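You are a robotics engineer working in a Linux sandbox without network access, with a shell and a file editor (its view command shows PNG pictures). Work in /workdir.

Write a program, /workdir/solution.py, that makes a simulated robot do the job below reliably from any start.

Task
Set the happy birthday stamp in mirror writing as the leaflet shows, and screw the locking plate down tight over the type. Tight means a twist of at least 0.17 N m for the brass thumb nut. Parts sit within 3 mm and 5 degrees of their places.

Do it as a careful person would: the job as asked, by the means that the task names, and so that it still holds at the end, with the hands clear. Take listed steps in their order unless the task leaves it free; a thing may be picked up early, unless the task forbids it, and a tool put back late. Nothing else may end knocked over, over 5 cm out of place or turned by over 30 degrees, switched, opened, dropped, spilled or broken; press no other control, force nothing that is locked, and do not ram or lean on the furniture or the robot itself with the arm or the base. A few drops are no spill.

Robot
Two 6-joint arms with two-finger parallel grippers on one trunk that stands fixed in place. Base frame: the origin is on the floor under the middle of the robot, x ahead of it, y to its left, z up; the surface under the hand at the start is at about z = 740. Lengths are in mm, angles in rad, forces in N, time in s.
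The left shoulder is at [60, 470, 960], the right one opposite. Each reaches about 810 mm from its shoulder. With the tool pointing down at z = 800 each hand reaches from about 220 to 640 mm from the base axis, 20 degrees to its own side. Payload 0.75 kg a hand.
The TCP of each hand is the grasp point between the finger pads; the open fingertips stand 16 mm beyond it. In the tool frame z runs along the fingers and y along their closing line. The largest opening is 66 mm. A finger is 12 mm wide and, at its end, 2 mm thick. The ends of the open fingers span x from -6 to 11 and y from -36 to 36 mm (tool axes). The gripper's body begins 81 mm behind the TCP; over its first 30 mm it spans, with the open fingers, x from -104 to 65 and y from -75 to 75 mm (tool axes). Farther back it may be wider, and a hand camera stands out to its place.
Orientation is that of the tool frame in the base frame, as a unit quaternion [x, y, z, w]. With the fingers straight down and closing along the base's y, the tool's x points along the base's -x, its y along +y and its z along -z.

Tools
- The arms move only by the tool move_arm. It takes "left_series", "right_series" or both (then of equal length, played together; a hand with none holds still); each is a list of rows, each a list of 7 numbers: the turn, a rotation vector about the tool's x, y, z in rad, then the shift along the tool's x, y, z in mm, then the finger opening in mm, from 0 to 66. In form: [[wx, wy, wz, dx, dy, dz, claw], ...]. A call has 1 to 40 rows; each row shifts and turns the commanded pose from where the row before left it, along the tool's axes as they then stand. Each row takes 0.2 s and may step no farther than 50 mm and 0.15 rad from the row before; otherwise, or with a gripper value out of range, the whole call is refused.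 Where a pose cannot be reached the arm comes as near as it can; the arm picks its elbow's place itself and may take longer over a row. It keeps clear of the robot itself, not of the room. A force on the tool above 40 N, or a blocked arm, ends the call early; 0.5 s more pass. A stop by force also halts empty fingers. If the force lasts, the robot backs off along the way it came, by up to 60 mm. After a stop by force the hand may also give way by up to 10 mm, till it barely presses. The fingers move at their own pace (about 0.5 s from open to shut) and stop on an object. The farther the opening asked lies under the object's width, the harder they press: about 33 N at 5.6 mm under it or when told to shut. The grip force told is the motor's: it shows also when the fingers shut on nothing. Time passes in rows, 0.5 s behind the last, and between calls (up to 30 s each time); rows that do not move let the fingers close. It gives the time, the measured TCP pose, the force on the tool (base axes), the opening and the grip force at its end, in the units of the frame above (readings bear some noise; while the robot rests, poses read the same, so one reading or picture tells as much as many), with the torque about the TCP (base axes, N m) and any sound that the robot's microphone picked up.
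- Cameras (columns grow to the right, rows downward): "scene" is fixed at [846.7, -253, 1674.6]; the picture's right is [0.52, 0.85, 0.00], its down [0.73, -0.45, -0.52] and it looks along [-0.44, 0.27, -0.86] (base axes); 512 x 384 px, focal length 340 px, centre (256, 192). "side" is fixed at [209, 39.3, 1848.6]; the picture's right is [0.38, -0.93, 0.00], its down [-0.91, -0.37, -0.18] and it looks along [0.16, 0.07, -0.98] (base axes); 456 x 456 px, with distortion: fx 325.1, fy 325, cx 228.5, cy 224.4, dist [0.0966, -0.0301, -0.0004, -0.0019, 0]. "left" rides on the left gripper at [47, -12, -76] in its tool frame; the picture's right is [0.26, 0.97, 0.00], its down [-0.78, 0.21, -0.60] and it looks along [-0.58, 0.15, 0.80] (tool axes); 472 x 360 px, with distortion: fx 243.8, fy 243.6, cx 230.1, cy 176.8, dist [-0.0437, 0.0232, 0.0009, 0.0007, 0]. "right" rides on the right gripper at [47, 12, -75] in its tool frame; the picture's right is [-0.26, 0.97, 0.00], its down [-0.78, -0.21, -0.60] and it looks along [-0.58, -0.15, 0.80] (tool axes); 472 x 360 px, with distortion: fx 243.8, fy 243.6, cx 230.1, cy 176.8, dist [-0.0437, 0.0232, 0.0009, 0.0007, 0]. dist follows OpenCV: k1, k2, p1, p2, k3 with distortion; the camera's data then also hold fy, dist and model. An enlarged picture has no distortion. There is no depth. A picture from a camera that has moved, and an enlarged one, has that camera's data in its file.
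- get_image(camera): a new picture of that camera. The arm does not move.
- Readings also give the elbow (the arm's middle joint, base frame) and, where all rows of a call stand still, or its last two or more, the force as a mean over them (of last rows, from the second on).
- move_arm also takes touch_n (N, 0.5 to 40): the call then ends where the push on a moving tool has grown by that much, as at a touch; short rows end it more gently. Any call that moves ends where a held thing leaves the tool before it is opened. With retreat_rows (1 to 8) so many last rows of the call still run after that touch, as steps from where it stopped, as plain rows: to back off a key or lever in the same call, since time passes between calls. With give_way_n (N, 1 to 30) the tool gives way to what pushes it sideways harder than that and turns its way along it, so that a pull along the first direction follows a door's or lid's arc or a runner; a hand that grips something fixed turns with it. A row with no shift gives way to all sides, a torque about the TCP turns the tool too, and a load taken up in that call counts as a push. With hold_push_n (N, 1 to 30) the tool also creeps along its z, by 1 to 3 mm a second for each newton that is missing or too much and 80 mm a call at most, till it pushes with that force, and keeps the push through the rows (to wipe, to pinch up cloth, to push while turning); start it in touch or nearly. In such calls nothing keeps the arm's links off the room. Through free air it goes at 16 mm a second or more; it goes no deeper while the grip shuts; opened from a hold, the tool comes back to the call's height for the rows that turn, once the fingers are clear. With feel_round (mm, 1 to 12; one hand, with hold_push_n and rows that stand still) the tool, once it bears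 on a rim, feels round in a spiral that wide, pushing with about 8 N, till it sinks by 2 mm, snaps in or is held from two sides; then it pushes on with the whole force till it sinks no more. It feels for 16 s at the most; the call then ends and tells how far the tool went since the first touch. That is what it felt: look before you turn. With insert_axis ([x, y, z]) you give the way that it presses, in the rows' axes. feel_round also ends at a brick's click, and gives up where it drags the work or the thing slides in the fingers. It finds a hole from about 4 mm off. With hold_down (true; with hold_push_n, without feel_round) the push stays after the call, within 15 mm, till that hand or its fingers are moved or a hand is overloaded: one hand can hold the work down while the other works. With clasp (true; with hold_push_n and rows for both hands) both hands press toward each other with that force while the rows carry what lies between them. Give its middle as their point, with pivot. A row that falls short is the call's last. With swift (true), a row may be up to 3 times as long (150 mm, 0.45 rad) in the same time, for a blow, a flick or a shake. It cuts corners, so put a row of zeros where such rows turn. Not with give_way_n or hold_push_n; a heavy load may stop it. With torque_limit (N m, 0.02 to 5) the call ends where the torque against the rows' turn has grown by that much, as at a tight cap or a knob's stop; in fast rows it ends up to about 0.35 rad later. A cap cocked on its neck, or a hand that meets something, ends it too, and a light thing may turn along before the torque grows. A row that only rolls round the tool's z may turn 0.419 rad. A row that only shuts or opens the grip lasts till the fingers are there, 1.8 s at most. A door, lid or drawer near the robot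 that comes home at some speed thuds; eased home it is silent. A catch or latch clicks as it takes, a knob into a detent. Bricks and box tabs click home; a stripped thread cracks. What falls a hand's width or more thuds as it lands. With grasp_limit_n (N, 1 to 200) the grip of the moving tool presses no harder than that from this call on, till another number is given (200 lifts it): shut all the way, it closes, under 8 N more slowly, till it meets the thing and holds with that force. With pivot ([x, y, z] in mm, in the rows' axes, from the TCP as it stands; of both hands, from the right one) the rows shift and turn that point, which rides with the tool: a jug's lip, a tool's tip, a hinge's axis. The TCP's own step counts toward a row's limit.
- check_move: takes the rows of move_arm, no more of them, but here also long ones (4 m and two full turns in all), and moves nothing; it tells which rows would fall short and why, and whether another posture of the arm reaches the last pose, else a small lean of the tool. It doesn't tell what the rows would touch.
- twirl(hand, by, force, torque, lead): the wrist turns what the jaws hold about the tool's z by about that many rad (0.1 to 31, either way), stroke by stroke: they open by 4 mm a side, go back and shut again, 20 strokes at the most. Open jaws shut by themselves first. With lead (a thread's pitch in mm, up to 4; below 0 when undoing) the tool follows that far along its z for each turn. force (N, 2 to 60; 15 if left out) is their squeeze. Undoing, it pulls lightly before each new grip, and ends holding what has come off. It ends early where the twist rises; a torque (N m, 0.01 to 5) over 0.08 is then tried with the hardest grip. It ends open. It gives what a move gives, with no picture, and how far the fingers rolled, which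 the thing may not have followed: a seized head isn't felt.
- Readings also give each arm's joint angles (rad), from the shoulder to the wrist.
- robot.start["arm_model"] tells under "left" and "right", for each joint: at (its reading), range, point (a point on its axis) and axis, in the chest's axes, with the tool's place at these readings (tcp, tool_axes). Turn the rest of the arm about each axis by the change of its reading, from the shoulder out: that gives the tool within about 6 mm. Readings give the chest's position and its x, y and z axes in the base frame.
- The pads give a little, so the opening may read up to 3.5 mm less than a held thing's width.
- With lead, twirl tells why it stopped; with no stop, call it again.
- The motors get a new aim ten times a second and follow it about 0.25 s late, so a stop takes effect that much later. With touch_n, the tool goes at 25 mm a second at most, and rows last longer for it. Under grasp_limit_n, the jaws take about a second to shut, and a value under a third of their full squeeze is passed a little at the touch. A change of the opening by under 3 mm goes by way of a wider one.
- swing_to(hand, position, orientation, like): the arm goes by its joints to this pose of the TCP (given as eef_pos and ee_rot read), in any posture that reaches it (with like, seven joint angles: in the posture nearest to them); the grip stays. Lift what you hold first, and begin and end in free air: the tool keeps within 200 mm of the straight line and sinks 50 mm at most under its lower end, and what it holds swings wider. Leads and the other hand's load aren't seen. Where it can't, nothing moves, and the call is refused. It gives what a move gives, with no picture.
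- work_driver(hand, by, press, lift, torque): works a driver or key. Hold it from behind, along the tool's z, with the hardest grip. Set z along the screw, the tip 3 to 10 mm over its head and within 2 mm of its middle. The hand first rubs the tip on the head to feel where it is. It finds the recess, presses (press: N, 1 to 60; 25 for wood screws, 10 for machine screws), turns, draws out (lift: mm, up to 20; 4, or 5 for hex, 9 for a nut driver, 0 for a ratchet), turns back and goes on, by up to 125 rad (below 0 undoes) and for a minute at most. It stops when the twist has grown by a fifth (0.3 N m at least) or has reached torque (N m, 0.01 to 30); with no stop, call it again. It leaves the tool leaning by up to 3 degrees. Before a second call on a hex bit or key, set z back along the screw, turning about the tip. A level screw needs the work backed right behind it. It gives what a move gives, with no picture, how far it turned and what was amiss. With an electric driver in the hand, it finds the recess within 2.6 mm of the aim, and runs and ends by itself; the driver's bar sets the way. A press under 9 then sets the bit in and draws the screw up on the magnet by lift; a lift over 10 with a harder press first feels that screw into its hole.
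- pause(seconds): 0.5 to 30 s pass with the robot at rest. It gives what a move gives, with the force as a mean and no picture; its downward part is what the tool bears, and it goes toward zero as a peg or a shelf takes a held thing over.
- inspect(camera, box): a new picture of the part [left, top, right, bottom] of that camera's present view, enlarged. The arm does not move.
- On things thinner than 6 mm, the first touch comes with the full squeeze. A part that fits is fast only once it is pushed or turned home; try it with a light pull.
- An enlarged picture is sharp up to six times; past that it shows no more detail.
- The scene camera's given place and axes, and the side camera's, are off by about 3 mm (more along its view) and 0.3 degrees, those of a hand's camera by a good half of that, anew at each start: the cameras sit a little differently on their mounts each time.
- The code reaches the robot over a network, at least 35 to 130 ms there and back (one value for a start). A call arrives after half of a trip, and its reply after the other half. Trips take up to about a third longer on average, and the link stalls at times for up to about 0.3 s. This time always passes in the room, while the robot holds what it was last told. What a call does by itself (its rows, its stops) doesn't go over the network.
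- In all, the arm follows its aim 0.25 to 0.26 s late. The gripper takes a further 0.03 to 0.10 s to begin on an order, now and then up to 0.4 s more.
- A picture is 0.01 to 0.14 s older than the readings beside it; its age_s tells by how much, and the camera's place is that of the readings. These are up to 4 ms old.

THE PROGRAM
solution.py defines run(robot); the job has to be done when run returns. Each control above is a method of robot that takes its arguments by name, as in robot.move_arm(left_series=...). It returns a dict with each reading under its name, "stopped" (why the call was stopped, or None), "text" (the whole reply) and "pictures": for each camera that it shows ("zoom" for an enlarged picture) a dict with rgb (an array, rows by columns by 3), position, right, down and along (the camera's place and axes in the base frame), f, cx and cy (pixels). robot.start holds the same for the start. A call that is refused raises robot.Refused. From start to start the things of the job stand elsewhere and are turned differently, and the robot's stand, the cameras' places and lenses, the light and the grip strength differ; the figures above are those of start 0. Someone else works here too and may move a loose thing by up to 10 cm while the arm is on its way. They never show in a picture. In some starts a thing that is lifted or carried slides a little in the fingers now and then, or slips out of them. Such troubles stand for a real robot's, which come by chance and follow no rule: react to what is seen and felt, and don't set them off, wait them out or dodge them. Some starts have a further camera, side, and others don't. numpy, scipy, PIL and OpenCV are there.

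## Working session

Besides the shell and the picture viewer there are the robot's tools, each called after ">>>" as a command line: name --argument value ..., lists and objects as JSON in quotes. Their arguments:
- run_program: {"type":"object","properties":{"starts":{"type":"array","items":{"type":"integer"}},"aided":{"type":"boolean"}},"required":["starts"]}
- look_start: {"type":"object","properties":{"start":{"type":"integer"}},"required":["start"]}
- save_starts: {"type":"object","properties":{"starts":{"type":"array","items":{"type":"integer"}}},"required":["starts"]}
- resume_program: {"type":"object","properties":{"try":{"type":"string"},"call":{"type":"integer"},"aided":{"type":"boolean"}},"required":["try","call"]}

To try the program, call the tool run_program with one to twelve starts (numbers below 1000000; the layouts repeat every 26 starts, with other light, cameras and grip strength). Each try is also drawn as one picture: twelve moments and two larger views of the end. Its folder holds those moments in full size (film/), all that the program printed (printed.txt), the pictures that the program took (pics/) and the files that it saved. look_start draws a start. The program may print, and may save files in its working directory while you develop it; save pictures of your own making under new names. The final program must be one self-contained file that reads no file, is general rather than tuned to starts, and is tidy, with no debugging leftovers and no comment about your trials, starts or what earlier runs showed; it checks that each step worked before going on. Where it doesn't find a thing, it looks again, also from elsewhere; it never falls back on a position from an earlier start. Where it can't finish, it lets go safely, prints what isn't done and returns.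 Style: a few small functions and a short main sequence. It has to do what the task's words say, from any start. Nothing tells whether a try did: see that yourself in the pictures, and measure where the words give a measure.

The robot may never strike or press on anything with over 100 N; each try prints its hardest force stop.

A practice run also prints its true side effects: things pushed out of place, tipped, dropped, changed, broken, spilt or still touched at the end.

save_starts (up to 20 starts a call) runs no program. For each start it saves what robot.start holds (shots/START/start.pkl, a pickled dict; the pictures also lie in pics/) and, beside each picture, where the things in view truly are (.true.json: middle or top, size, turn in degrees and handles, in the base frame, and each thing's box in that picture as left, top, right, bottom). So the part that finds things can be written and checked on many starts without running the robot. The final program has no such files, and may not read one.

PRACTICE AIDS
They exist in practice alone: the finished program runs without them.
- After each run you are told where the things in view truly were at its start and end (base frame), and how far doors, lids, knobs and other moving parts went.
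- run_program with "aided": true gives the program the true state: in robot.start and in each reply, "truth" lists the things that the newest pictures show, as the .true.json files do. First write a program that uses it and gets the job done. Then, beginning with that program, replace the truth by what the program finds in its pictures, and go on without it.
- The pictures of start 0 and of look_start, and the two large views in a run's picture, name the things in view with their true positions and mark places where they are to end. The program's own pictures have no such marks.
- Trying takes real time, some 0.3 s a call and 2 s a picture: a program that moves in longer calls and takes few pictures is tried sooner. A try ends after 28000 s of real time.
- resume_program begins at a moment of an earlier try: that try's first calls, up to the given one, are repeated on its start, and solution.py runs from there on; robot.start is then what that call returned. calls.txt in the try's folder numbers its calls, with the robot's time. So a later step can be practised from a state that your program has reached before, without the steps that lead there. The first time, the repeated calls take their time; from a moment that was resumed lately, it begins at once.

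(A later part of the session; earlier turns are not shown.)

```bash
cd /workdir; cat src/f_find.py src/g_world.py
```

```text
# ---------------------------------------------------------------- finding and reading the small parts

def turns(tilts, span, step):
    return [rot(Z * yaw) @ rot(rad(tilt)) for tilt in tilts for yaw in rad(np.arange(0, span, step))]


ATTITUDES = [  # the likeliest first: shape, orientations, how firmly these are known
    (TYPE, turns([0 * X], 180, 10), 0.02), (NUT, turns([0 * X, 180 * X], 1, 1), 0.02), (TYPE, turns([90 * Y, 98 * X], 360, 10), 0.02),
    (NUT, turns([90 * X], 360, 10), 0.02), (NUT, turns([k * X for k in (25, 50, 70, 120, 150)], 360, 20), 0.2),
    (TYPE, turns([k * axis for k in (25, 50, 72) for axis in (X, Y)], 360, 12), 0.2),
    (TYPE, turns([k * axis for k in (115, 135, 157) for axis in (X, Y)], 360, 12) + turns([180 * X], 180, 10), 0.2)]


def sharpened(image):
    return cv2.GaussianBlur(image, (0, 0), 1) - 0.8 * cv2.GaussianBlur(image, (0, 0), 7)


def glyph_image(name):
    image = np.zeros((201, 201), "u1")
    cv2.polylines(image, [np.round(np.array(line) * 15 + 100).astype("i4") for line in STROKES[name]], False, 255, 23)
    return sharpened(cv2.resize(image, (67, 67), interpolation=cv2.INTER_AREA).astype("f4"))[4:-4, 4:-4]


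GLYPHS = {name: glyph_image(name) for name in STROKES}


def read_glyph(view, pose, names=STROKES):
    """How surely a type's face is read (0 to 1), its name, and its pose turned so that the glyph is upright."""
    steps, sight = np.arange(-34, 35) / 5.06, apply(inv(pose), view.pose[:3, 3]) - 33 * Z
    pixels = view.project(apply(pose, np.dstack([*np.meshgrid(steps, steps), np.full((69, 69), 32.5)])))
    if sight[2] < 0.35 * norm(sight) or view.clear(pixels.reshape(-1, 2)).mean() < 0.9:
        return 0, None, pose
    face, found = np.log(sample(view.rgb, pixels) + np.float32(10)), []
    for name in names:
        ink = sharpened(face @ np.float32(INKS.get(name, (-0.3, -0.3, -0.3))))
        found += [(cv2.matchTemplate(np.rot90(ink, k).copy(), GLYPHS[name], cv2.TM_CCOEFF_NORMED).max(), name, k)
                  for k in range(2 if name in SYMMETRIC else 4)]
    score, name, k = max(found)
    return score, name, pose @ spin(Z * k * np.pi / 2)


def leans(pose):
    return 0.2 < abs(pose[2, 2]) < 0.98


def likeness(shape, view, pose):
    """How surely a picture shows a type or nut at a pose. A face that can be read counts as much as clear edges."""
    score = support(shape, view, pose)
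    if shape is TYPE and score > 0.15 and read_glyph(view, pose)[0] > 0.62:
        return max(score, 0.4 + score / 2)
    return score + 0.05 * (shape is NUT and pose[2, 2] < -0.9)


def identify(view, pixel, ground):
    """What may lie near a pixel, the best first: fit, pose and shape."""
    found, scale = [], view.focal / apply(inv(view.pose), view.on_level(pixel, ground))[2]
    for shape, orientations, firm in ATTITUDES:
        heights = [ground - ((shape.corners - shape.middle) @ turn[2]).min() for turn in orientations]
        poses = [frame(turn, view.on_level(pixel, height)) @ shift(*-shape.middle) for turn, height in zip(orientations, heights)]
        for pose in search(shape, view, poses, 8 * round(18 * scale / 8), max(3, round(scale * 1.2)), 3):
            pose = fit(shape, view, pose, (8, 8, 6, firm, firm, 0.2))[1]
            found.append((likeness(shape, view, pose) - firm / 4, pose, shape))
        if best(found)[0] > 0.52 and firm < 0.1:
            break
    return sorted(found, key=lambda f: -f[0])


def cross_check(shape, pose, view, witness, ground):
    """Shifts a thing along its line of sight, but not into the `ground`, till a second picture agrees. Gives fit and pose."""
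    ray = view.pose[:3, 3] - pose[:3, 3]
    poses = [shift(*ray / ray[2] * up) @ pose for up in range(-24, 41, 2)]
    poses = [pose for pose in poses if all(corner[2] > ground(corner) - 7 for corner in apply(pose, shape.corners))]
    found = []
    for pose in search(shape, witness, poses, 6, 3, 2):
        for picture in (witness, view, witness):
            pose = fit(shape, picture, pose, (1.5, 1.5, 1.5, 0.06, 0.06, 0.06), (4, 3, 2))[1]
        pose = fit(shape, view, pose, (1, 1, 1, 0.02, 0.02, 0.02), (3, 2))[1]
        scores = [likeness(shape, p, fit(shape, p, pose, (1, 1, 1, 0.01, 0.01, 0.01), (3, 2))[1]) for p in (view, witness)]
        found.append(((min(scores) + np.mean(scores)) / 2, pose))
    return best(found)


# ---------------------------------------------------------------- what lies where

class Thing:
    def __init__(self, shape, pose, name=None):
        self.shape, self.pose, self.name, self.score, self.tries = shape, pose, name, 0, 0

    def middle(self):
        return apply(self.pose, self.shape.middle)

    def corners(self):
        return apply(self.pose, self.shape.corners)


class Relief:
    """The height of what stands on the table, on a 1 mm grid: as it is, and widened by 2, 6 and 20 mm."""

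    def __init__(self, solids):
        height = np.full((1600, 1100), TABLE, "i2")
        for corners in sorted(solids, key=lambda corners: corners[:, 2].max()):
            hull = cv2.convexHull(np.round((corners[:, :2] + [0, 800]) * 8).astype("i4"))
            cv2.fillConvexPoly(height, hull, round(corners[:, 2].max()), shift=3)
        self.maps = [cv2.dilate(height, np.ones((2 * margin + 1,) * 2)) for margin in (0, 2, 5, 20)]

    def depth(self, points, margin):
        """How deep the deepest of the points is in it."""
        column, row = np.moveaxis(np.clip(points[..., :2] + [0.5, 800.5], 0, [1099, 1599]).astype(int), -1, 0)
        return (self.maps[margin][row, column] - points[..., 2]).max(-1)


class Bench:
    """All that is known of the work: loose `things`, parts `placed` in the holder, and `doubts`, where something may lie."""

    def __init__(self, robot):
        self.robot, self.arms = robot, [Arm(robot, name) for name in ("right", "left")]
        self.things, self.placed, self.doubts, self.failures = [], [], [], []
        self.load, self.stamp, self.known = None, HOLDER, 0
        self.holder = self.board = self.leaflet = self.battens = self.lost = self.origin = None

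    def place(self, parts):
        self.placed, self.stamp = parts, stamp_with([part for part in parts if part.shape is not NUT])

    def count(self):
        """How many of the types and nuts are accounted for."""
        return min(sum(thing.shape is not PLATE for thing in self.things + self.placed), len(POCKETS) + len(STUDS))

    def ground(self, point):
        if (abs(apply(inv(self.holder), point)[:2]) < (127, 34)).all():
            return BOARD + (NUT_SEAT if any(part.shape is PLATE for part in self.placed) else RIM)
        return BOARD if (abs(apply(inv(self.board), point)[:2]) < (160, 340)).all() else TABLE

    def relief(self, without=None):
        solids = [corners_of([(0, -700, 0), (190, 700, 850)]), apply(self.board, WORK_BOARD.corners)]
        solids += [apply(self.leaflet, corners_of([(x, -215, 0), (x + 9, 215, 0)])) for x in range(0, 297, 9)]
        solids += [apply(self.battens, corners_of([(x - 6, -44, -8), (x + 6, 44, 0)])) for x in (-90, 90)]
        for thing in [Thing(self.stamp, self.holder)] + [t for t in self.things if t is not without]:
            solids += list(thing.corners().reshape(-1, 8, 3))
        return Relief(solids)

    def park(self, but=None):
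        for arm in self.arms:
            if arm is not but and not arm.parked:
                self.fly(arm, arm.home())
                arm.parked = True

    def travel(self, arm, pose, claw=None):
        """Takes a hand to a pose in free air; the other arm goes home first."""
        self.park(arm)
        self.fly(arm, pose, claw)

    def fly(self, arm, pose, claw=None):
        """Moves an arm by its joints, lifted over all that is in the way."""
        relief, points, clearance = self.relief(), hand_points(np.array([22.0]), 22)[0], 18
        if self.load and self.load[0] is arm:
            shape = self.load[1].shape
            points = np.r_[points, apply(self.load[1].pose, np.r_[shape.points, shape.corners])]
            clearance = 35 if shape is PLATE else clearance
        end = arm.solutions(pose[None])[0][0]
        path = np.linspace(arm.joints, end, 2 + int(abs(end - arm.joints).max() / 0.08))
        for joints in path:
            for _ in range(4):
                hand = apply(arm.chain(joints + arm.offset)[0], points)
                lack = max(relief.depth(hand, 3) + clearance, BOARD + 45 - hand[:, 2].min())
                joints[1] -= max(lack, 0) / norm(hand[0, :2] - arm.shoulder[:2])
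        arm.follow([*path, end], claw)

    def look_at(self, arm, point, zoom):
        """A hand's picture, in which the holder and what is in it block the sight."""
        view = arm.look(point, zoom)
        view.blocks = [(self.holder, self.stamp.boxes)]
        return view

    def update(self, thing, view, score, pose):
        score += view.focal / norm(pose[:3, 3] - view.pose[:3, 3]) / 10
        if thing.shape is TYPE:
            sure, name, turned = read_glyph(view, pose)
            if sure > 0.62 and abs(turned[:3, 0] @ pose[:3, 0]) > 0.5:
                thing.name, thing.pose, thing.score = name, turned, score
                return
            if thing.name and pose[:3, 0] @ thing.pose[:3, 0] < 0:
                pose = pose @ spin(Z * np.pi)
        if score > thing.score:
            thing.pose, thing.score = pose, score

    def is_solid(self, view, shape, pose):
        """False for what only seems to lie on the holder: it is sunk in it, or the holder's edges show through it."""
        middle, (holder, boxes) = apply(pose, shape.middle), view.blocks[0]
        if self.ground(middle) <= BOARD:
            return True
        core = apply(inv(holder) @ pose, shape.middle + np.outer((-0.25, 0, 0.25), np.ptp(shape.corners, axis=0) * Z))
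        if ((boxes[:, None, 0] - 3.5 < core) & (core < boxes[:, None, 1] + 3.5)).all(-1).any():
            return False
        k, pixels, along, _ = self.stamp.seen(view, holder)
        outline = cv2.convexHull(view.project(middle + 0.75 * (apply(pose, shape.corners) - middle)).astype("f4"))
        behind = [i for i, pixel in enumerate(pixels) if cv2.pointPolygonTest(outline, tuple(pixel), False) > 0]
        return len(behind) < 3 or nearest_edges(view, pixels[behind], along[behind], 1.5, self.stamp.signed[k[behind]])[2].mean() < 0.4

    def enter(self, view, pixel, witness=None):
        """Enters the type or nut near a pixel, if there is one, and masks it. An unclear one needs a `witness` picture."""
        point = view.on_level(pixel, BOARD + 10)
        sight = view.pose[:3, 3] - point
        if apply(inv(self.board), point)[0] < -215 or sight[2] < 0.45 * norm(sight) or not view.clear(pixel[None])[0]:
            return False
        found = [(score, pose, shape) for score, pose, shape in identify(view, pixel, self.ground(point))[:6] if score > 0.25]
        if witness:
            found = [(*cross_check(shape, pose, view, witness, self.ground), shape) for _, pose, shape in found]
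            say("  witness", *[f"{s:.2f} {'N' if h is NUT else 'T'}{np.degrees(np.arccos(p[2, 2])):.0f}" for s, p, h in found if s], point.round())
        found = [(score, pose, shape) for score, pose, shape in found if score > 0.3 and self.is_solid(view, shape, pose)]
        if not found:
            return False
        score, pose, shape = best(found)
        middle = apply(pose, shape.middle)
        if any(norm(middle - apply(self.holder, part.middle())) < 12 for part in self.placed):
            return False
        clear = score > 0.42 and self.ground(middle) <= BOARD or shape is TYPE and read_glyph(view, pose)[0] > 0.62
        if witness or clear and not leans(pose):
            near = [t for t in self.things if t.shape is shape and norm((t.middle() - middle)[:2]) < 13]
            if not near:
                near = [Thing(shape, pose, "nut" if shape is NUT else None)]
                self.things += near
            self.update(near[0], view, score, pose)
        else:
            self.doubts.append(middle)
        view.cover(shape, pose, 1.2)
        return True

    def observe(self, view):
        """Enters the types and nuts that a picture shows beside the large things."""
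        scale, tried = view.focal / norm(view.on_level(view.size / 2, BOARD) - view.pose[:3, 3]), []
        for _ in range(2):
            clear = view.open.copy()
            for shape, pose in [(self.stamp, self.holder), (LEAFLET, self.leaflet @ shift(12, 0, 0)), (PLATE, self.battens)]:
                view.hide(apply(pose, shape.corners * [1.03, 1.1 if shape is not LEAFLET else 1, 1]))
            spots = [spot for spot in view.spots(min(scale, 3))[:12] if all(norm(spot - other) > 3 * scale for other in tried)]
            view.open, tried = clear, tried + spots
            if not sum(self.enter(view, spot) for spot in spots):
                break
        note("observe", view, [(t.shape, t.pose) for t in self.things])

    def view_from_above(self, point, distance, zoom, yaw=0.0, slant=0, aside=0):
        """A picture of a place by the nearer hand, or None if neither gets there."""
        for arm in sorted(self.arms, key=lambda arm: norm(arm.shoulder - point)):
            pose = arm.vantage(point - rot(Z * yaw) @ Y * aside * arm.side, distance, yaw, slant)
            if pose is not None:
                self.travel(arm, pose, None if self.load else 10 if aside else 66)
                return self.look_at(arm, point, zoom)
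        return None

    def visit(self, point, yaw=0.0):
        view = self.view_from_above(point, 300, 2.4, yaw)
        if view:
            self.observe(view)

    def examine(self, points, yaw=0.0):
        """Looks from two sides for what lies at some places near each other."""
        views = [self.view_from_above(np.mean(points, 0), 230, 2.2, yaw, 0, aside) for aside in (0, 105)]
        if all(views):
            for view in views:
                view.blocks = []
                holder = fit(self.stamp, view, self.holder, (2, 2, 1, 0.008, 0.008, 0.02), (4, 3, 2, 2))[1]
                view.blocks = [(holder, self.stamp.boxes)]
                for part in self.placed:
                    if part.shape is not PLATE:
                        view.cover(part.shape, holder @ part.pose, 0.5)
            for point in points:
                self.enter(views[0], views[0].project(point), views[1])
            for view in views:
                note("examine", view, [(t.shape, t.pose) for t in self.things])

    def comb(self, pose, height):
        """Looks for a part that lies on or against the holder or the plate."""
        for x in (-64, 64):
            places = itertools.product(range(x - 56, x + 57, 28), (-42, -14, 14, 42), [height])
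            self.examine(apply(pose, list(places)), heading(pose) % np.pi - np.pi / 2)

    def clear_doubts(self):
        examined = []
        while self.doubts:
            point = self.doubts.pop()
            if all(norm((point - other)[:2]) > 18 for other in examined + [thing.middle() for thing in self.things]):
                examined.append(point)
                say("doubt", point.round())
                self.examine([point])

    def look_round(self, done):
        """Looks at more and more places, from where a part was last seen outward, until `done()`."""
        lost = np.r_[self.lost[:2], BOARD + 15]
        tiles = sorted(self.tiles(), key=lambda tile: norm(tile - lost))
        looks = [(self.visit, point) for point in [lost] + tiles]
        looks.insert(1 if self.ground(lost) > BOARD else 6, (self.comb, self.holder, RIM + 5))
        looks.insert(8, (self.comb, self.battens, 10))
        for look, *place in looks + [(self.visit, tile + (45, 60, 0), 1.2) for tile in tiles]:
            self.clear_doubts()
            if done():
                return
            say("look round", look.__name__)
            look(*place)

    def locate(self, shape, guess, name):
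        """Looks from several sides for the holder or the plate, which is no longer where it was."""
        for yaw, span in ((0, 40), (1.2, 180), (-1.2, 180)):
            view = self.view_from_above(np.r_[guess[:2, 3], BOARD + 15], 320, 1.2, yaw)
            if view:
                view.blocks, heights = (view.blocks, (8, 0, PLATE_SEAT, 44)) if shape is PLATE else ([], (0,))
                yaws = np.degrees(heading(guess)) + np.arange(-span, span, 2.5)
                score, seen = best(anywhere(shape, view, np.r_[guess[:2, 3], BOARD + up], yaws, 130) for up in heights)
                note("locate", view, [(shape, seen)], score)
                say("locate", name, score, deg(seen))
                if score > 0.4:
                    return fit(shape, view, seen, (6, 6, 6, 0.05, 0.05, 0.05))[1]
        raise GaveUp(f"the {name} is not to be seen")

    def tiles(self):
        """Places that cover the table, in an order that is quick to go through."""
        return [apply(self.board, (x, side * y, 15)) for side in (-1, 1) for i, y in enumerate((410, 245, 80))
                for x in (-145, -25, 95, 215)[::(-1) ** i]]
```

```bash
cd /workdir; cat src/h_plan.py; sed -n 1,230p src/i_skills.py
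```

```text
# ---------------------------------------------------------------- grasps and plans

HOVER, PLATE_HOVER = 42, 64
FINGER_POINTS = np.array([(x, side, side * k, 16 - up, 2 + 0.29 * min(up, 64)) for up in np.r_[0:30:2.5, 30:96:8]
                          for x in np.linspace(-4 - 0.16 * up, 7.5 + 0.27 * up, 4) for side in (1, -1) for k in (0, 0.5, 1)])
BODY_POINTS = np.array([(x, y, z) for x in np.linspace(-104, 65, 14) for y in np.linspace(-75, 75, 13) for z in (-77, -125)
                        if z > -100 or abs(y) == 75 or x in (-104, 65)] + circle(45, -200, n=8))


def opening(width, play):
    return np.minimum(width + 2 * np.minimum(play, width + 1), 66)


def hand_points(widths, play):
    """Points on the hand, for each width, while the fingers open from it by `play` a side."""
    x, side, share, z, thick = FINGER_POINTS.T
    y = side * (widths[:, None] / 2 - 0.6) + share * ((opening(widths, play) - widths)[:, None] / 2 + 0.3 + thick)
    fingers = np.stack(np.broadcast_arrays(x, y, z), -1)
    return np.concatenate([fingers, np.broadcast_to(BODY_POINTS, (len(widths), *BODY_POINTS.shape))], 1)


class Grasps:
    """Ways to hold a thing: the tool's pose on it, its width there, a cost, and a further cost for fitting it so."""

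    def __init__(self, entries):
        point, closing, approach, depth, along, self.widths, self.costs, self.final = map(np.array, zip(*entries))
        self.poses = np.array([frame(np.c_[np.cross(c, a), c, a], p) @ shift(-x, 0, d - 16)
                               for p, c, a, d, x in zip(point, closing, approach, depth, along)])


def leaning(closing, degrees):
    return rot(closing * rad(degrees)) @ -Z


def tip_depth(reach, degrees):
    """How far the tips go past a point if their lower corner is to be `reach` below it."""
    return (reach - 5.75 * abs(np.sin(rad(degrees)))) / abs(np.cos(rad(degrees)))


GRASPS = {
    TYPE: Grasps([(23 * Z, c, leaning(c, a), depth, 2.2 + x, 14 + abs(c[1]), (8 - depth) / 4 + abs(x) / 10,
                   (a / 20) ** 2 + max(0, a - 5) / 2 if c[1] and abs(a) <= 40 and depth > 4 else np.inf)
                  for c in (X, -X, Y, -Y) for a in range(-170, 181, 10) if c[0] or abs(a) <= 130 for depth in (8, 5, 2)
                  for x in ((0, -2, 2) if c[1] and abs(a) <= 30 else (0,))]
                 + [(16.6 * Z, c, rot(Z * rad(a)) @ X, depth, 2.2, 33.3, 4 - depth / 4, np.inf)
                    for c in (Z, -Z) for a in range(0, 360, 15) for depth in (5, 2)]),
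    NUT: Grasps([(9 * Z, c, leaning(c, a), np.clip(tip_depth(6.5 if abs(a) < 90 else 3.5, a), 1, 7), 0.0, 24.4, 0,
                  (a / 4) ** 2 if abs(a) <= 20 else np.inf)
                 for c in np.array(circle(1, 0, n=24)) for a in np.outer((1, -1), (0, 10, 20, 30, 42, 55, 80, 125, 140, 170)).flat]),
    PLATE: Grasps([((x, 0, 2), c, leaning(c, a), tip_depth(6.3, a), 1.7, 58, 0, (x / 6) ** 2 + max(0, -a))
                   for c in (Y, -Y) for a in range(-50, 51, 5) for x in range(-30, 31, 10)]
                  + [((x, y, 2), roll @ c, roll @ leaning(c, a), tip_depth(5.5, a), 1.7, 5.3, 2, np.inf)
                     for y in (27, -27) for roll in (rot(-X * np.sign(y) * rad(r)) for r in (12, 18, 24))
                     for c in (Y, -Y) for a in range(-30, 31, 10) for x in (0, 30, -30, 55, -55)])}

SIDEWAYS = {TYPE: [rot(rad(tilt)) for tilt in (90 * Y, -90 * Y, 98 * X, -98 * X)], NUT: [rot(90 * rad(way)) for way in circle(1, 0, n=12)]}


def backed(tool):
    """The pose from which a tool comes in along its fingers."""
    return tool @ shift(0, 0, HOVER / tool[2, 2])


def strain(bench, relief, tools, widths, play):
    """For each arm, the cost of bringing the hand to each of the poses and opening it there: reach, lean and clearance."""
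    tilt, roll = np.arccos(np.clip(-tools[:, 2, 2], -1, 1)), np.arcsin(np.clip(tools[:, 2, 1], -1, 1))
    room = np.array([np.minimum(*(arm.solutions(shift(0, 0, up) @ tools)[1] for up in (0, HOVER))) for arm in bench.arms])
    costs = np.where((room > 2) & (tilt < 1.1) & (abs(roll) < 0.45), np.maximum(25 - room, 0) ** 2 / 150, np.inf)
    k = np.flatnonzero(np.isfinite(costs).any(0))
    points = hand_points(widths[k], play) @ tools[k, :3, :3].transpose(0, 2, 1) + tools[k, None, :3, 3]
    hit, close, near = (relief.depth(points, margin) for margin in range(3))
    costs[:, k] += 30 * np.clip(hit, 0, 4) + 2 * np.clip(close + 1, 0, 1.5) + 0.4 * np.clip(near + 2.5, 0, 2.5)
    body, back = points[:, len(FINGER_POINTS):], tools[k, None, :3, 2] * HOVER / tools[k, 2, 2, None, None]
    costs[:, k[np.maximum(relief.depth(body, 2), relief.depth(body + back, 3)) > 0]] = np.inf
    for failed in bench.failures:
        costs += 8 * (norm((tools - failed) * [60, 60, 60, 1], axis=(1, 2)) < 30)
    return costs + (tilt / 0.5) ** 2 + (roll / 0.15) ** 2


def rate(bench, relief, shape, pose, play, slack=0):
    """The cost of each grasp, for each arm, on a thing at a pose, and the tool's poses; `slack` turns these by some degrees."""
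    grasps = GRASPS[shape]
    tools = pose @ grasps.poses
    tips, turn = tools[:, :3, 3] + 12 * tools[:, :3, 2], spin(Z * rad(slack))
    tools = turn @ tools
    tools[:, :3, 3] += tips - apply(turn, tips)
    return strain(bench, relief, tools, grasps.widths, play) + grasps.costs + (slack / 8) ** 2, tools


def standing(shape, turn, point):
    """A thing's pose with its middle over a point and its lowest corner at that point's height."""
    return frame(turn, point - Z * ((shape.corners - shape.middle) @ turn[2]).min()) @ shift(*-shape.middle)


def free_spots(bench, relief):
    """Free places on the board: the best for both arms, and for each of them."""
    grid = apply(bench.board, [(x, y, 0) for x in range(-130, 131, 10) for y in range(-310, 311, 10)])
    ring = np.array(circle(14, 0) + circle(26, 10))
    grid = grid[relief.depth(grid[:, None] + ring * [0.3, 0.3, 0], 3) < 1]
    crowd = 25 * (relief.depth(grid[:, None] + ring * [1, 1, 0] + 12 * Z, 3) > 0)
    spans = np.array([norm(grid[:, :2] - arm.shoulder[:2], axis=1) for arm in bench.arms])
    spots = []
    for cost in (spans.max(0), spans.max(0), *np.maximum(spans, 440)):
        taken = sum(1000 * (norm(grid - spot, axis=1) < 45) for spot in spots)
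        spots.append(grid[np.argmin(cost + crowd + taken + spans.max(0) / 20)])
    return spots


def plan(bench, thing, goals):
    """The next move that brings a thing toward one of the goals, or upright if there is none.

    Gives cost, arm, the tool's pose for taking it, the grasp's number, where to put it, and whether that is a goal.
    """
    relief, shape = bench.relief(thing), thing.shape
    lowest = min(thing.corners(), key=lambda corner: corner[2])
    drop = bench.ground(lowest) - lowest[2] if shape is not PLATE else 0
    drop *= abs(drop) < 12
    ways = [rate(bench, relief, shape, shift(0, 0, drop) @ thing.pose, 10, slack) for slack in (0, 12, -12, 24, -24)[:1 if shape is PLATE else 5]]
    here = np.min([costs for costs, _ in ways], 0)
    stops = [(goal, rate(bench, relief, shape, goal, 5.5)[0] + GRASPS[shape].final, 0) for goal in goals]

    def cheapest(costs, stops):
        return min(((costs + there).min() + rest, i) for i, (_, there, rest) in enumerate(stops)) if stops else (0, 0)

    def waypoints():
        if shape is PLATE:
            poses = [bench.battens @ shift(x, y, 0) @ spin(Z * yaw) for x, y, yaw in
                     itertools.product((-15, 0, 15), (-17, 0, 17), (-0.33, -0.22, -0.11, 0, 0.11, 0.22, 0.33))]
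            yield [pose for pose in poses if relief.depth(apply(pose, PLATE.points), 2) < 2], 13
            return
        sideways = max(SIDEWAYS[shape], key=lambda flat: flat[2] @ thing.pose[2, :3])
        for turn, enough in (np.eye(3), 16), (sideways, 60), (rot(X * np.pi), 200):
            yield [standing(shape, rot(Z * yaw) @ turn, spot) for spot in free_spots(bench, relief)
                   for yaw in rad(np.arange(0, 360, 30))], enough

    for poses, enough in waypoints():
        if stops and cheapest(here, stops)[0] < enough:
            break
        ratings = [rate(bench, relief, shape, pose, 8)[0] for pose in poses]
        stops += [(pose, costs, 8 + cheapest(costs, stops)[0]) for pose, costs in zip(poses, ratings)]
    cost, i = cheapest(here, stops)
    arm, k = np.unravel_index(np.argmin(here + stops[i][1]), here.shape)
    tools = min(ways, key=lambda way: way[0][arm, k])[1]
    return cost, bench.arms[arm], shift(0, 0, -drop) @ tools[k], k, stops[i][0], i < len(goals)


def resting_place(bench, wanted):
    """Where to set the load down as it really sits in the fingers: the pose to bring it to, and the one it will settle in."""
    arm, load = bench.load
    relief, shape, hinge = bench.relief(), load.shape, load.pose[1, :3]
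    places = [(0, wanted[:3, :3], apply(wanted, shape.middle) * [1, 1, 0] + BOARD * Z)]
    turns = [(4, wanted[:3, :3])] + [(40, turn) for turn in SIDEWAYS[shape]]
    places += [(cost, rot(Z * yaw) @ turn, spot) for spot in free_spots(bench, relief) for cost, turn in turns
               for yaw in rad(np.arange(0, 360, 30))]
    costs, poses, settled = zip(*[(cost + abs(lean) / 2, standing(shape, turn @ rot(hinge * rad(lean)), spot), standing(shape, turn, spot))
                                  for cost, turn, spot in places for lean in (0, 7, -7, 14, -14)])
    costs += strain(bench, relief, np.array(poses) @ inv(load.pose), np.full(len(poses), arm.gap + 1), 8)[bench.arms.index(arm)]
    say("  rest", np.argmin(costs), costs.min())
    return poses[np.argmin(costs)], settled[np.argmin(costs)]


# ---------------------------------------------------------------- taking and putting

def refit(shape, view, pose, reach, spread):
    """A thing up to `reach` mm from where it is expected: how well it is seen, and its pose."""
    scale = view.focal / norm(pose[:3, 3] - view.pose[:3, 3])
    found = [fit(shape, view, start, spread) for start in [pose] + search(shape, view, [pose], 4 * round(reach * scale / 4), 4, 1)]
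    return best(found if shape is PLATE else [(likeness(shape, view, pose), pose) for _, pose in found])


def settle(arm, pose, claw=None):
    """Moves the tool straight to a pose and takes out what is left sideways with the wrist."""
    for _ in range(2):
        arm.line(pose, claw)
        tip = apply(arm.pose, 12 * Z)
        miss = apply(pose, 12 * Z) - tip
        say("  settle", miss)
        if abs(miss[2]) < 2:
            break
    if norm(miss[:2]) > 1.3:
        arm.play([arm.aim + arm.trim(tip, miss)])


def check_load(bench, view, loose=False):
    """Measures how the load sits in the fingers, more freely if it may sit `loose`; False if it is gone."""
    arm, load = bench.load
    if arm.gap < 8:
        say("  GONE", arm.gap)
        bench.load, bench.lost = None, (bench.lost + arm.pose[:3, 3]) * [0.5, 0.5, 0] + BOARD * Z
        return False
    bench.lost = arm.pose[:3, 3]
    pose, axes, pivot = arm.pose @ load.pose, arm.pose[:3, :3], arm.pose @ shift(2, 0, 12)
    if load.shape is TYPE:
        view.hide(apply(pose, corners_of([(-9, -8, 8), (9, 8, 34)])), False)

    def rated(score, seen):
        sure, name, _ = read_glyph(view, seen, [load.name]) if load.name in STROKES else (0, None, None)
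        return score * (min(1, sure / 0.62) if name else 1), seen

    spread = (2, 1, 2, 0.012, 0.015, 0.012) if loose else (0.4, 0.3, 0.4, 0.006, 0.012, 0.006)
    score, seen = rated(*fit(load.shape, view, pose, spread, axes=axes))
    if score < 0.45 or loose:
        angles = np.arange(-24, 25, 1.5 if load.shape is PLATE else 4) if score < 0.45 else [0]
        poses = [pivot @ spin(Y * angle) @ inv(pivot) @ pose for angle in rad(angles)]
        poses = search(load.shape, view, poses, 32, 4, 4)
        other = best(rated(*fit(load.shape, view, p, (3, 3, 3, 0.012, 0.04, 0.012), axes=axes)) for p in poses)
        if other[0] > max(score + 0.1 * (not loose), 0.5) and abs((other[1] - pose)[:3, 3] @ axes[:, 1]) < 3:
            score, seen = other
    say("  held", score, deg(inv(pose) @ seen), arm.gap)
    if score > 0.4:
        load.pose = inv(arm.pose) @ seen
    return True


def look_again(bench, arm, thing, pose):
    """Checks from close by that a thing is at a pose, and enters it as it is seen. False if it is not there."""
    view = bench.look_at(arm, apply(pose, thing.shape.middle), 1 if thing.shape is PLATE else 1.5)
    score, seen = refit(thing.shape, view, pose, 12, (8, 8, 6, 0.04, 0.04, 0.1))
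    note("hover", view, [(thing.shape, seen)], score)
    say("  hover", score, deg(inv(pose) @ seen))
    bench.things = [other for other in bench.things if other is not thing]
    there = score > (0.23 if leans(pose) else 0.35)
    if there:
        thing.score = 0
        bench.update(thing, view, score, seen)
    elif thing.shape is PLATE:
        thing.pose = bench.locate(PLATE, pose, "plate")
    else:
        bench.observe(view)
        return False
    bench.things.append(thing)
    return there


def free_neighbour(bench, thing):
    """The type or nut that stands close beside a thing, if there is one; one in the holder counts as loose from now on."""
    seated = {Thing(TYPE, bench.holder @ part.pose, part.name): part for part in bench.placed if part.shape is TYPE}
    others = [t for t in [*bench.things, *seated] if t is not thing and t.shape is not PLATE and norm(t.middle() - thing.middle()) < 38]
    other = min(others, key=lambda t: norm(t.middle() - thing.middle()), default=None)
    if other in seated:
        bench.place([part for part in bench.placed if part is not seated[other]])
        bench.things.append(other)
    return other


def pick(bench, thing, goals, may_clear=True):
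    """Takes a thing, or what is in its way. Gives where it is to go and whether that is a goal; None if the hand stays empty."""
    for _ in range(4):
        cost, arm, tool, k, destination, final = plan(bench, thing, goals)
        say("plan", thing.name, thing.middle().round(), arm.name, cost, final, "tilt", np.degrees(np.arccos(-tool[2, 2])), k)
        cramp = strain(bench, bench.relief(thing), tool[None], GRASPS[thing.shape].widths[[k]], 10).min() if cost > 35 else 0
        other = cramp > 35 and may_clear and thing.shape is not PLATE and free_neighbour(bench, thing)
        if other:
            return pick(bench, other, [], False)
        if cramp > 110 or not np.isfinite(cost):
            bench.things.remove(thing)
            return None
        bench.travel(arm, backed(tool), 66)
        before, name = thing.pose, thing.name
        if not look_again(bench, arm, thing, before) or thing.name != name:
            return None
        change = untwist(inv(before) @ thing.pose)
        tool = thing.pose @ inv(before) @ tool
        if norm(change[:3]) < 10 and norm(change[3:]) < 0.12 and arm.solve(tool, 0) is not None:
            break
    grasps, lying, bench.origin = GRASPS[thing.shape], thing.pose, thing.pose
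    width, grasp = grasps.widths[k], grasps.poses[k]
    if thing.shape is PLATE:
        settle(arm, shift(0, 0, 10) @ tool)
    settle(arm, tool, opening(width, 9.5))
    arm.grip(0)
    if abs(arm.gap + 1 - width) > 2.5:
        say("  missed", arm.gap)
        bench.failures.append(tool)
        arm.grip(opening(width, 9.5))
        arm.line(backed(arm.pose))
        bench.things.remove(thing)
        return None
    held, grip = inv(arm.pose) @ lying, apply(grasp, (2, 0, 10))
    turn = rot(np.cross(held[:3, :3] @ grasp[:3, 1], Y)) @ held[:3, :3]
    thing.pose, bench.load = frame(turn, apply(held, grip) * [1, 0, 1]) @ shift(*-grip), (arm, thing)
    if thing.shape is not PLATE or final:
        arm.line(shift(0, 0, PLATE_HOVER if thing.shape is PLATE else HOVER) @ arm.pose)
        view = bench.look_at(arm, apply(arm.pose, 16 * Z), 1 if thing.shape is PLATE else 2)
        kept = check_load(bench, view, True)
        note("lifted", view, [(thing.shape, arm.pose @ thing.pose)])
        if not kept:
            thing.pose = lying
            return None
    bench.things.remove(thing)
    return destination, final


def let_go(arm, play):
    """Opens the fingers by `play` a side and draws the hand back."""
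    arm.grip(min(66, arm.gap + 2 * play + 1.2))
    arm.line(backed(arm.pose))


def put_down(bench, pose):
    """Sets the load down, or slides the plate on its battens, and looks how it lies."""
    arm, load = bench.load
    pose, settled = (pose, pose) if load.shape is PLATE else resting_place(bench, pose)
    if load.shape is not PLATE or norm((arm.pose @ load.pose - pose)[:3, 3]) > 60:
        bench.travel(arm, shift(0, 0, HOVER) @ pose @ inv(load.pose))
        if not check_load(bench, bench.look_at(arm, apply(arm.pose, 16 * Z), 2)):
            return
        if load.shape is not PLATE:
            pose, settled = resting_place(bench, settled)
            if norm((arm.pose @ load.pose - pose)[:2, 3]) > 20:
                bench.travel(arm, shift(0, 0, HOVER) @ pose @ inv(load.pose))
    arm.line(shift(0, 0, 1.5 if load.shape is PLATE else -3) @ pose @ inv(load.pose), pace=12)
    say("  put", deg(inv(pose) @ arm.pose @ load.pose))
    load.pose, bench.load, bench.lost = settled, None, settled[:3, 3]
    let_go(arm, 8)
    arm.grip(66)
    look_again(bench, arm, load, settled)


# ---------------------------------------------------------------- fitting parts to the holder

def track_holder(bench, view, point, anew=False, turn=1.5):
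    """Measures the holder, which may have shifted, or turned about a point by some degrees. False if it is not seen.

    `anew` means that it has been out of sight, so that it may be far off.
    """
    stamp, old, lift = bench.stamp, bench.holder, 1.5 if anew else 0.7
    poses = [shift(*point) @ spin(Z * angle) @ shift(*-point) @ old for angle in rad(np.arange(-turn, turn + 0.1, 1.5))]
    poses = [old] + glide(stamp, view, poses, 8, 8, 1, 4) + (glide(stamp, view, [old], 105, 12, 1.5, 3) if anew else [])
    found = [fit(stamp, view, pose, (2, 2, lift, 0.008, 0.008, 0.02), (4, 3, 2, 2)) for pose in poses]

    def moved(pose):
        return apply(pose @ inv(old), point) - point

    score, holder = max(found, key=lambda f: evidence(stamp, view, f[1]) - min(0.6 * norm(moved(f[1])), 8) - (moved(f[1])[2] / lift) ** 2)
    say("  holder", score, deg(inv(old) @ holder))
    if score < 0.35 or norm(moved(holder)) > 11:
        return False
    bench.holder = level(holder, holder[2, 3])
    return True


def relocate(bench):
    bench.holder = level(bench.locate(bench.stamp, bench.holder, "holder"), BOARD)


def view_holder(bench, x, slant=0):
    """Measures the holder afresh in a picture from above of the place `x` along it, and gives that picture."""
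    for _ in range(3):
        point = apply(bench.holder, (x, 0, 30))
        view = bench.view_from_above(point, 190, 1.5, heading(bench.holder) % np.pi - np.pi / 2, slant)
        if view:
            view.blocks = []
            seen = track_holder(bench, view, point, True, 6)
            view.blocks = [(bench.holder, bench.stamp.boxes)]
            note("above", view, [(bench.stamp, bench.holder)])
            if seen:
                return view
        relocate(bench)
    raise GaveUp("the holder is not to be seen")


def sight(bench, goal, zoom, anew=False):
    """Takes a picture and gives the load's pose relative to its goal, or None if the load or the holder is gone."""
    arm, load = bench.load
    view = bench.look_at(arm, apply(arm.pose, 30 * Z), zoom)
    if not check_load(bench, view, anew):
        return None
    pose, view.blocks = arm.pose @ load.pose, []
    view.cover(load.shape, pose, 0.8)
    seen = track_holder(bench, view, pose[:3, 3], anew)
    say("   load", deg(inv(bench.holder @ goal) @ pose))
    note("sight", view, [(load.shape, pose), (bench.stamp, bench.holder)], 0, arm.name, arm.joints, arm.aim, goal)
    return untwist(inv(bench.holder @ goal) @ pose) if seen else None


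def over(bench, goal, height, aside=0):
    """The tool's pose that holds the load above its goal."""
    return bench.holder @ shift(aside, 0, height) @ goal @ inv(bench.load[1].pose)


def arrive(bench, goal, height, zoom, aside=0):
    """Brings the load above its goal and gives its offset from it; looks for the holder if that has been moved."""
    arm = bench.load[0]
    for _ in range(3):
        bench.travel(arm, over(bench, goal, height, aside))
        offset = sight(bench, goal, zoom, True)
        if offset is not None or not bench.load:
            return offset
```

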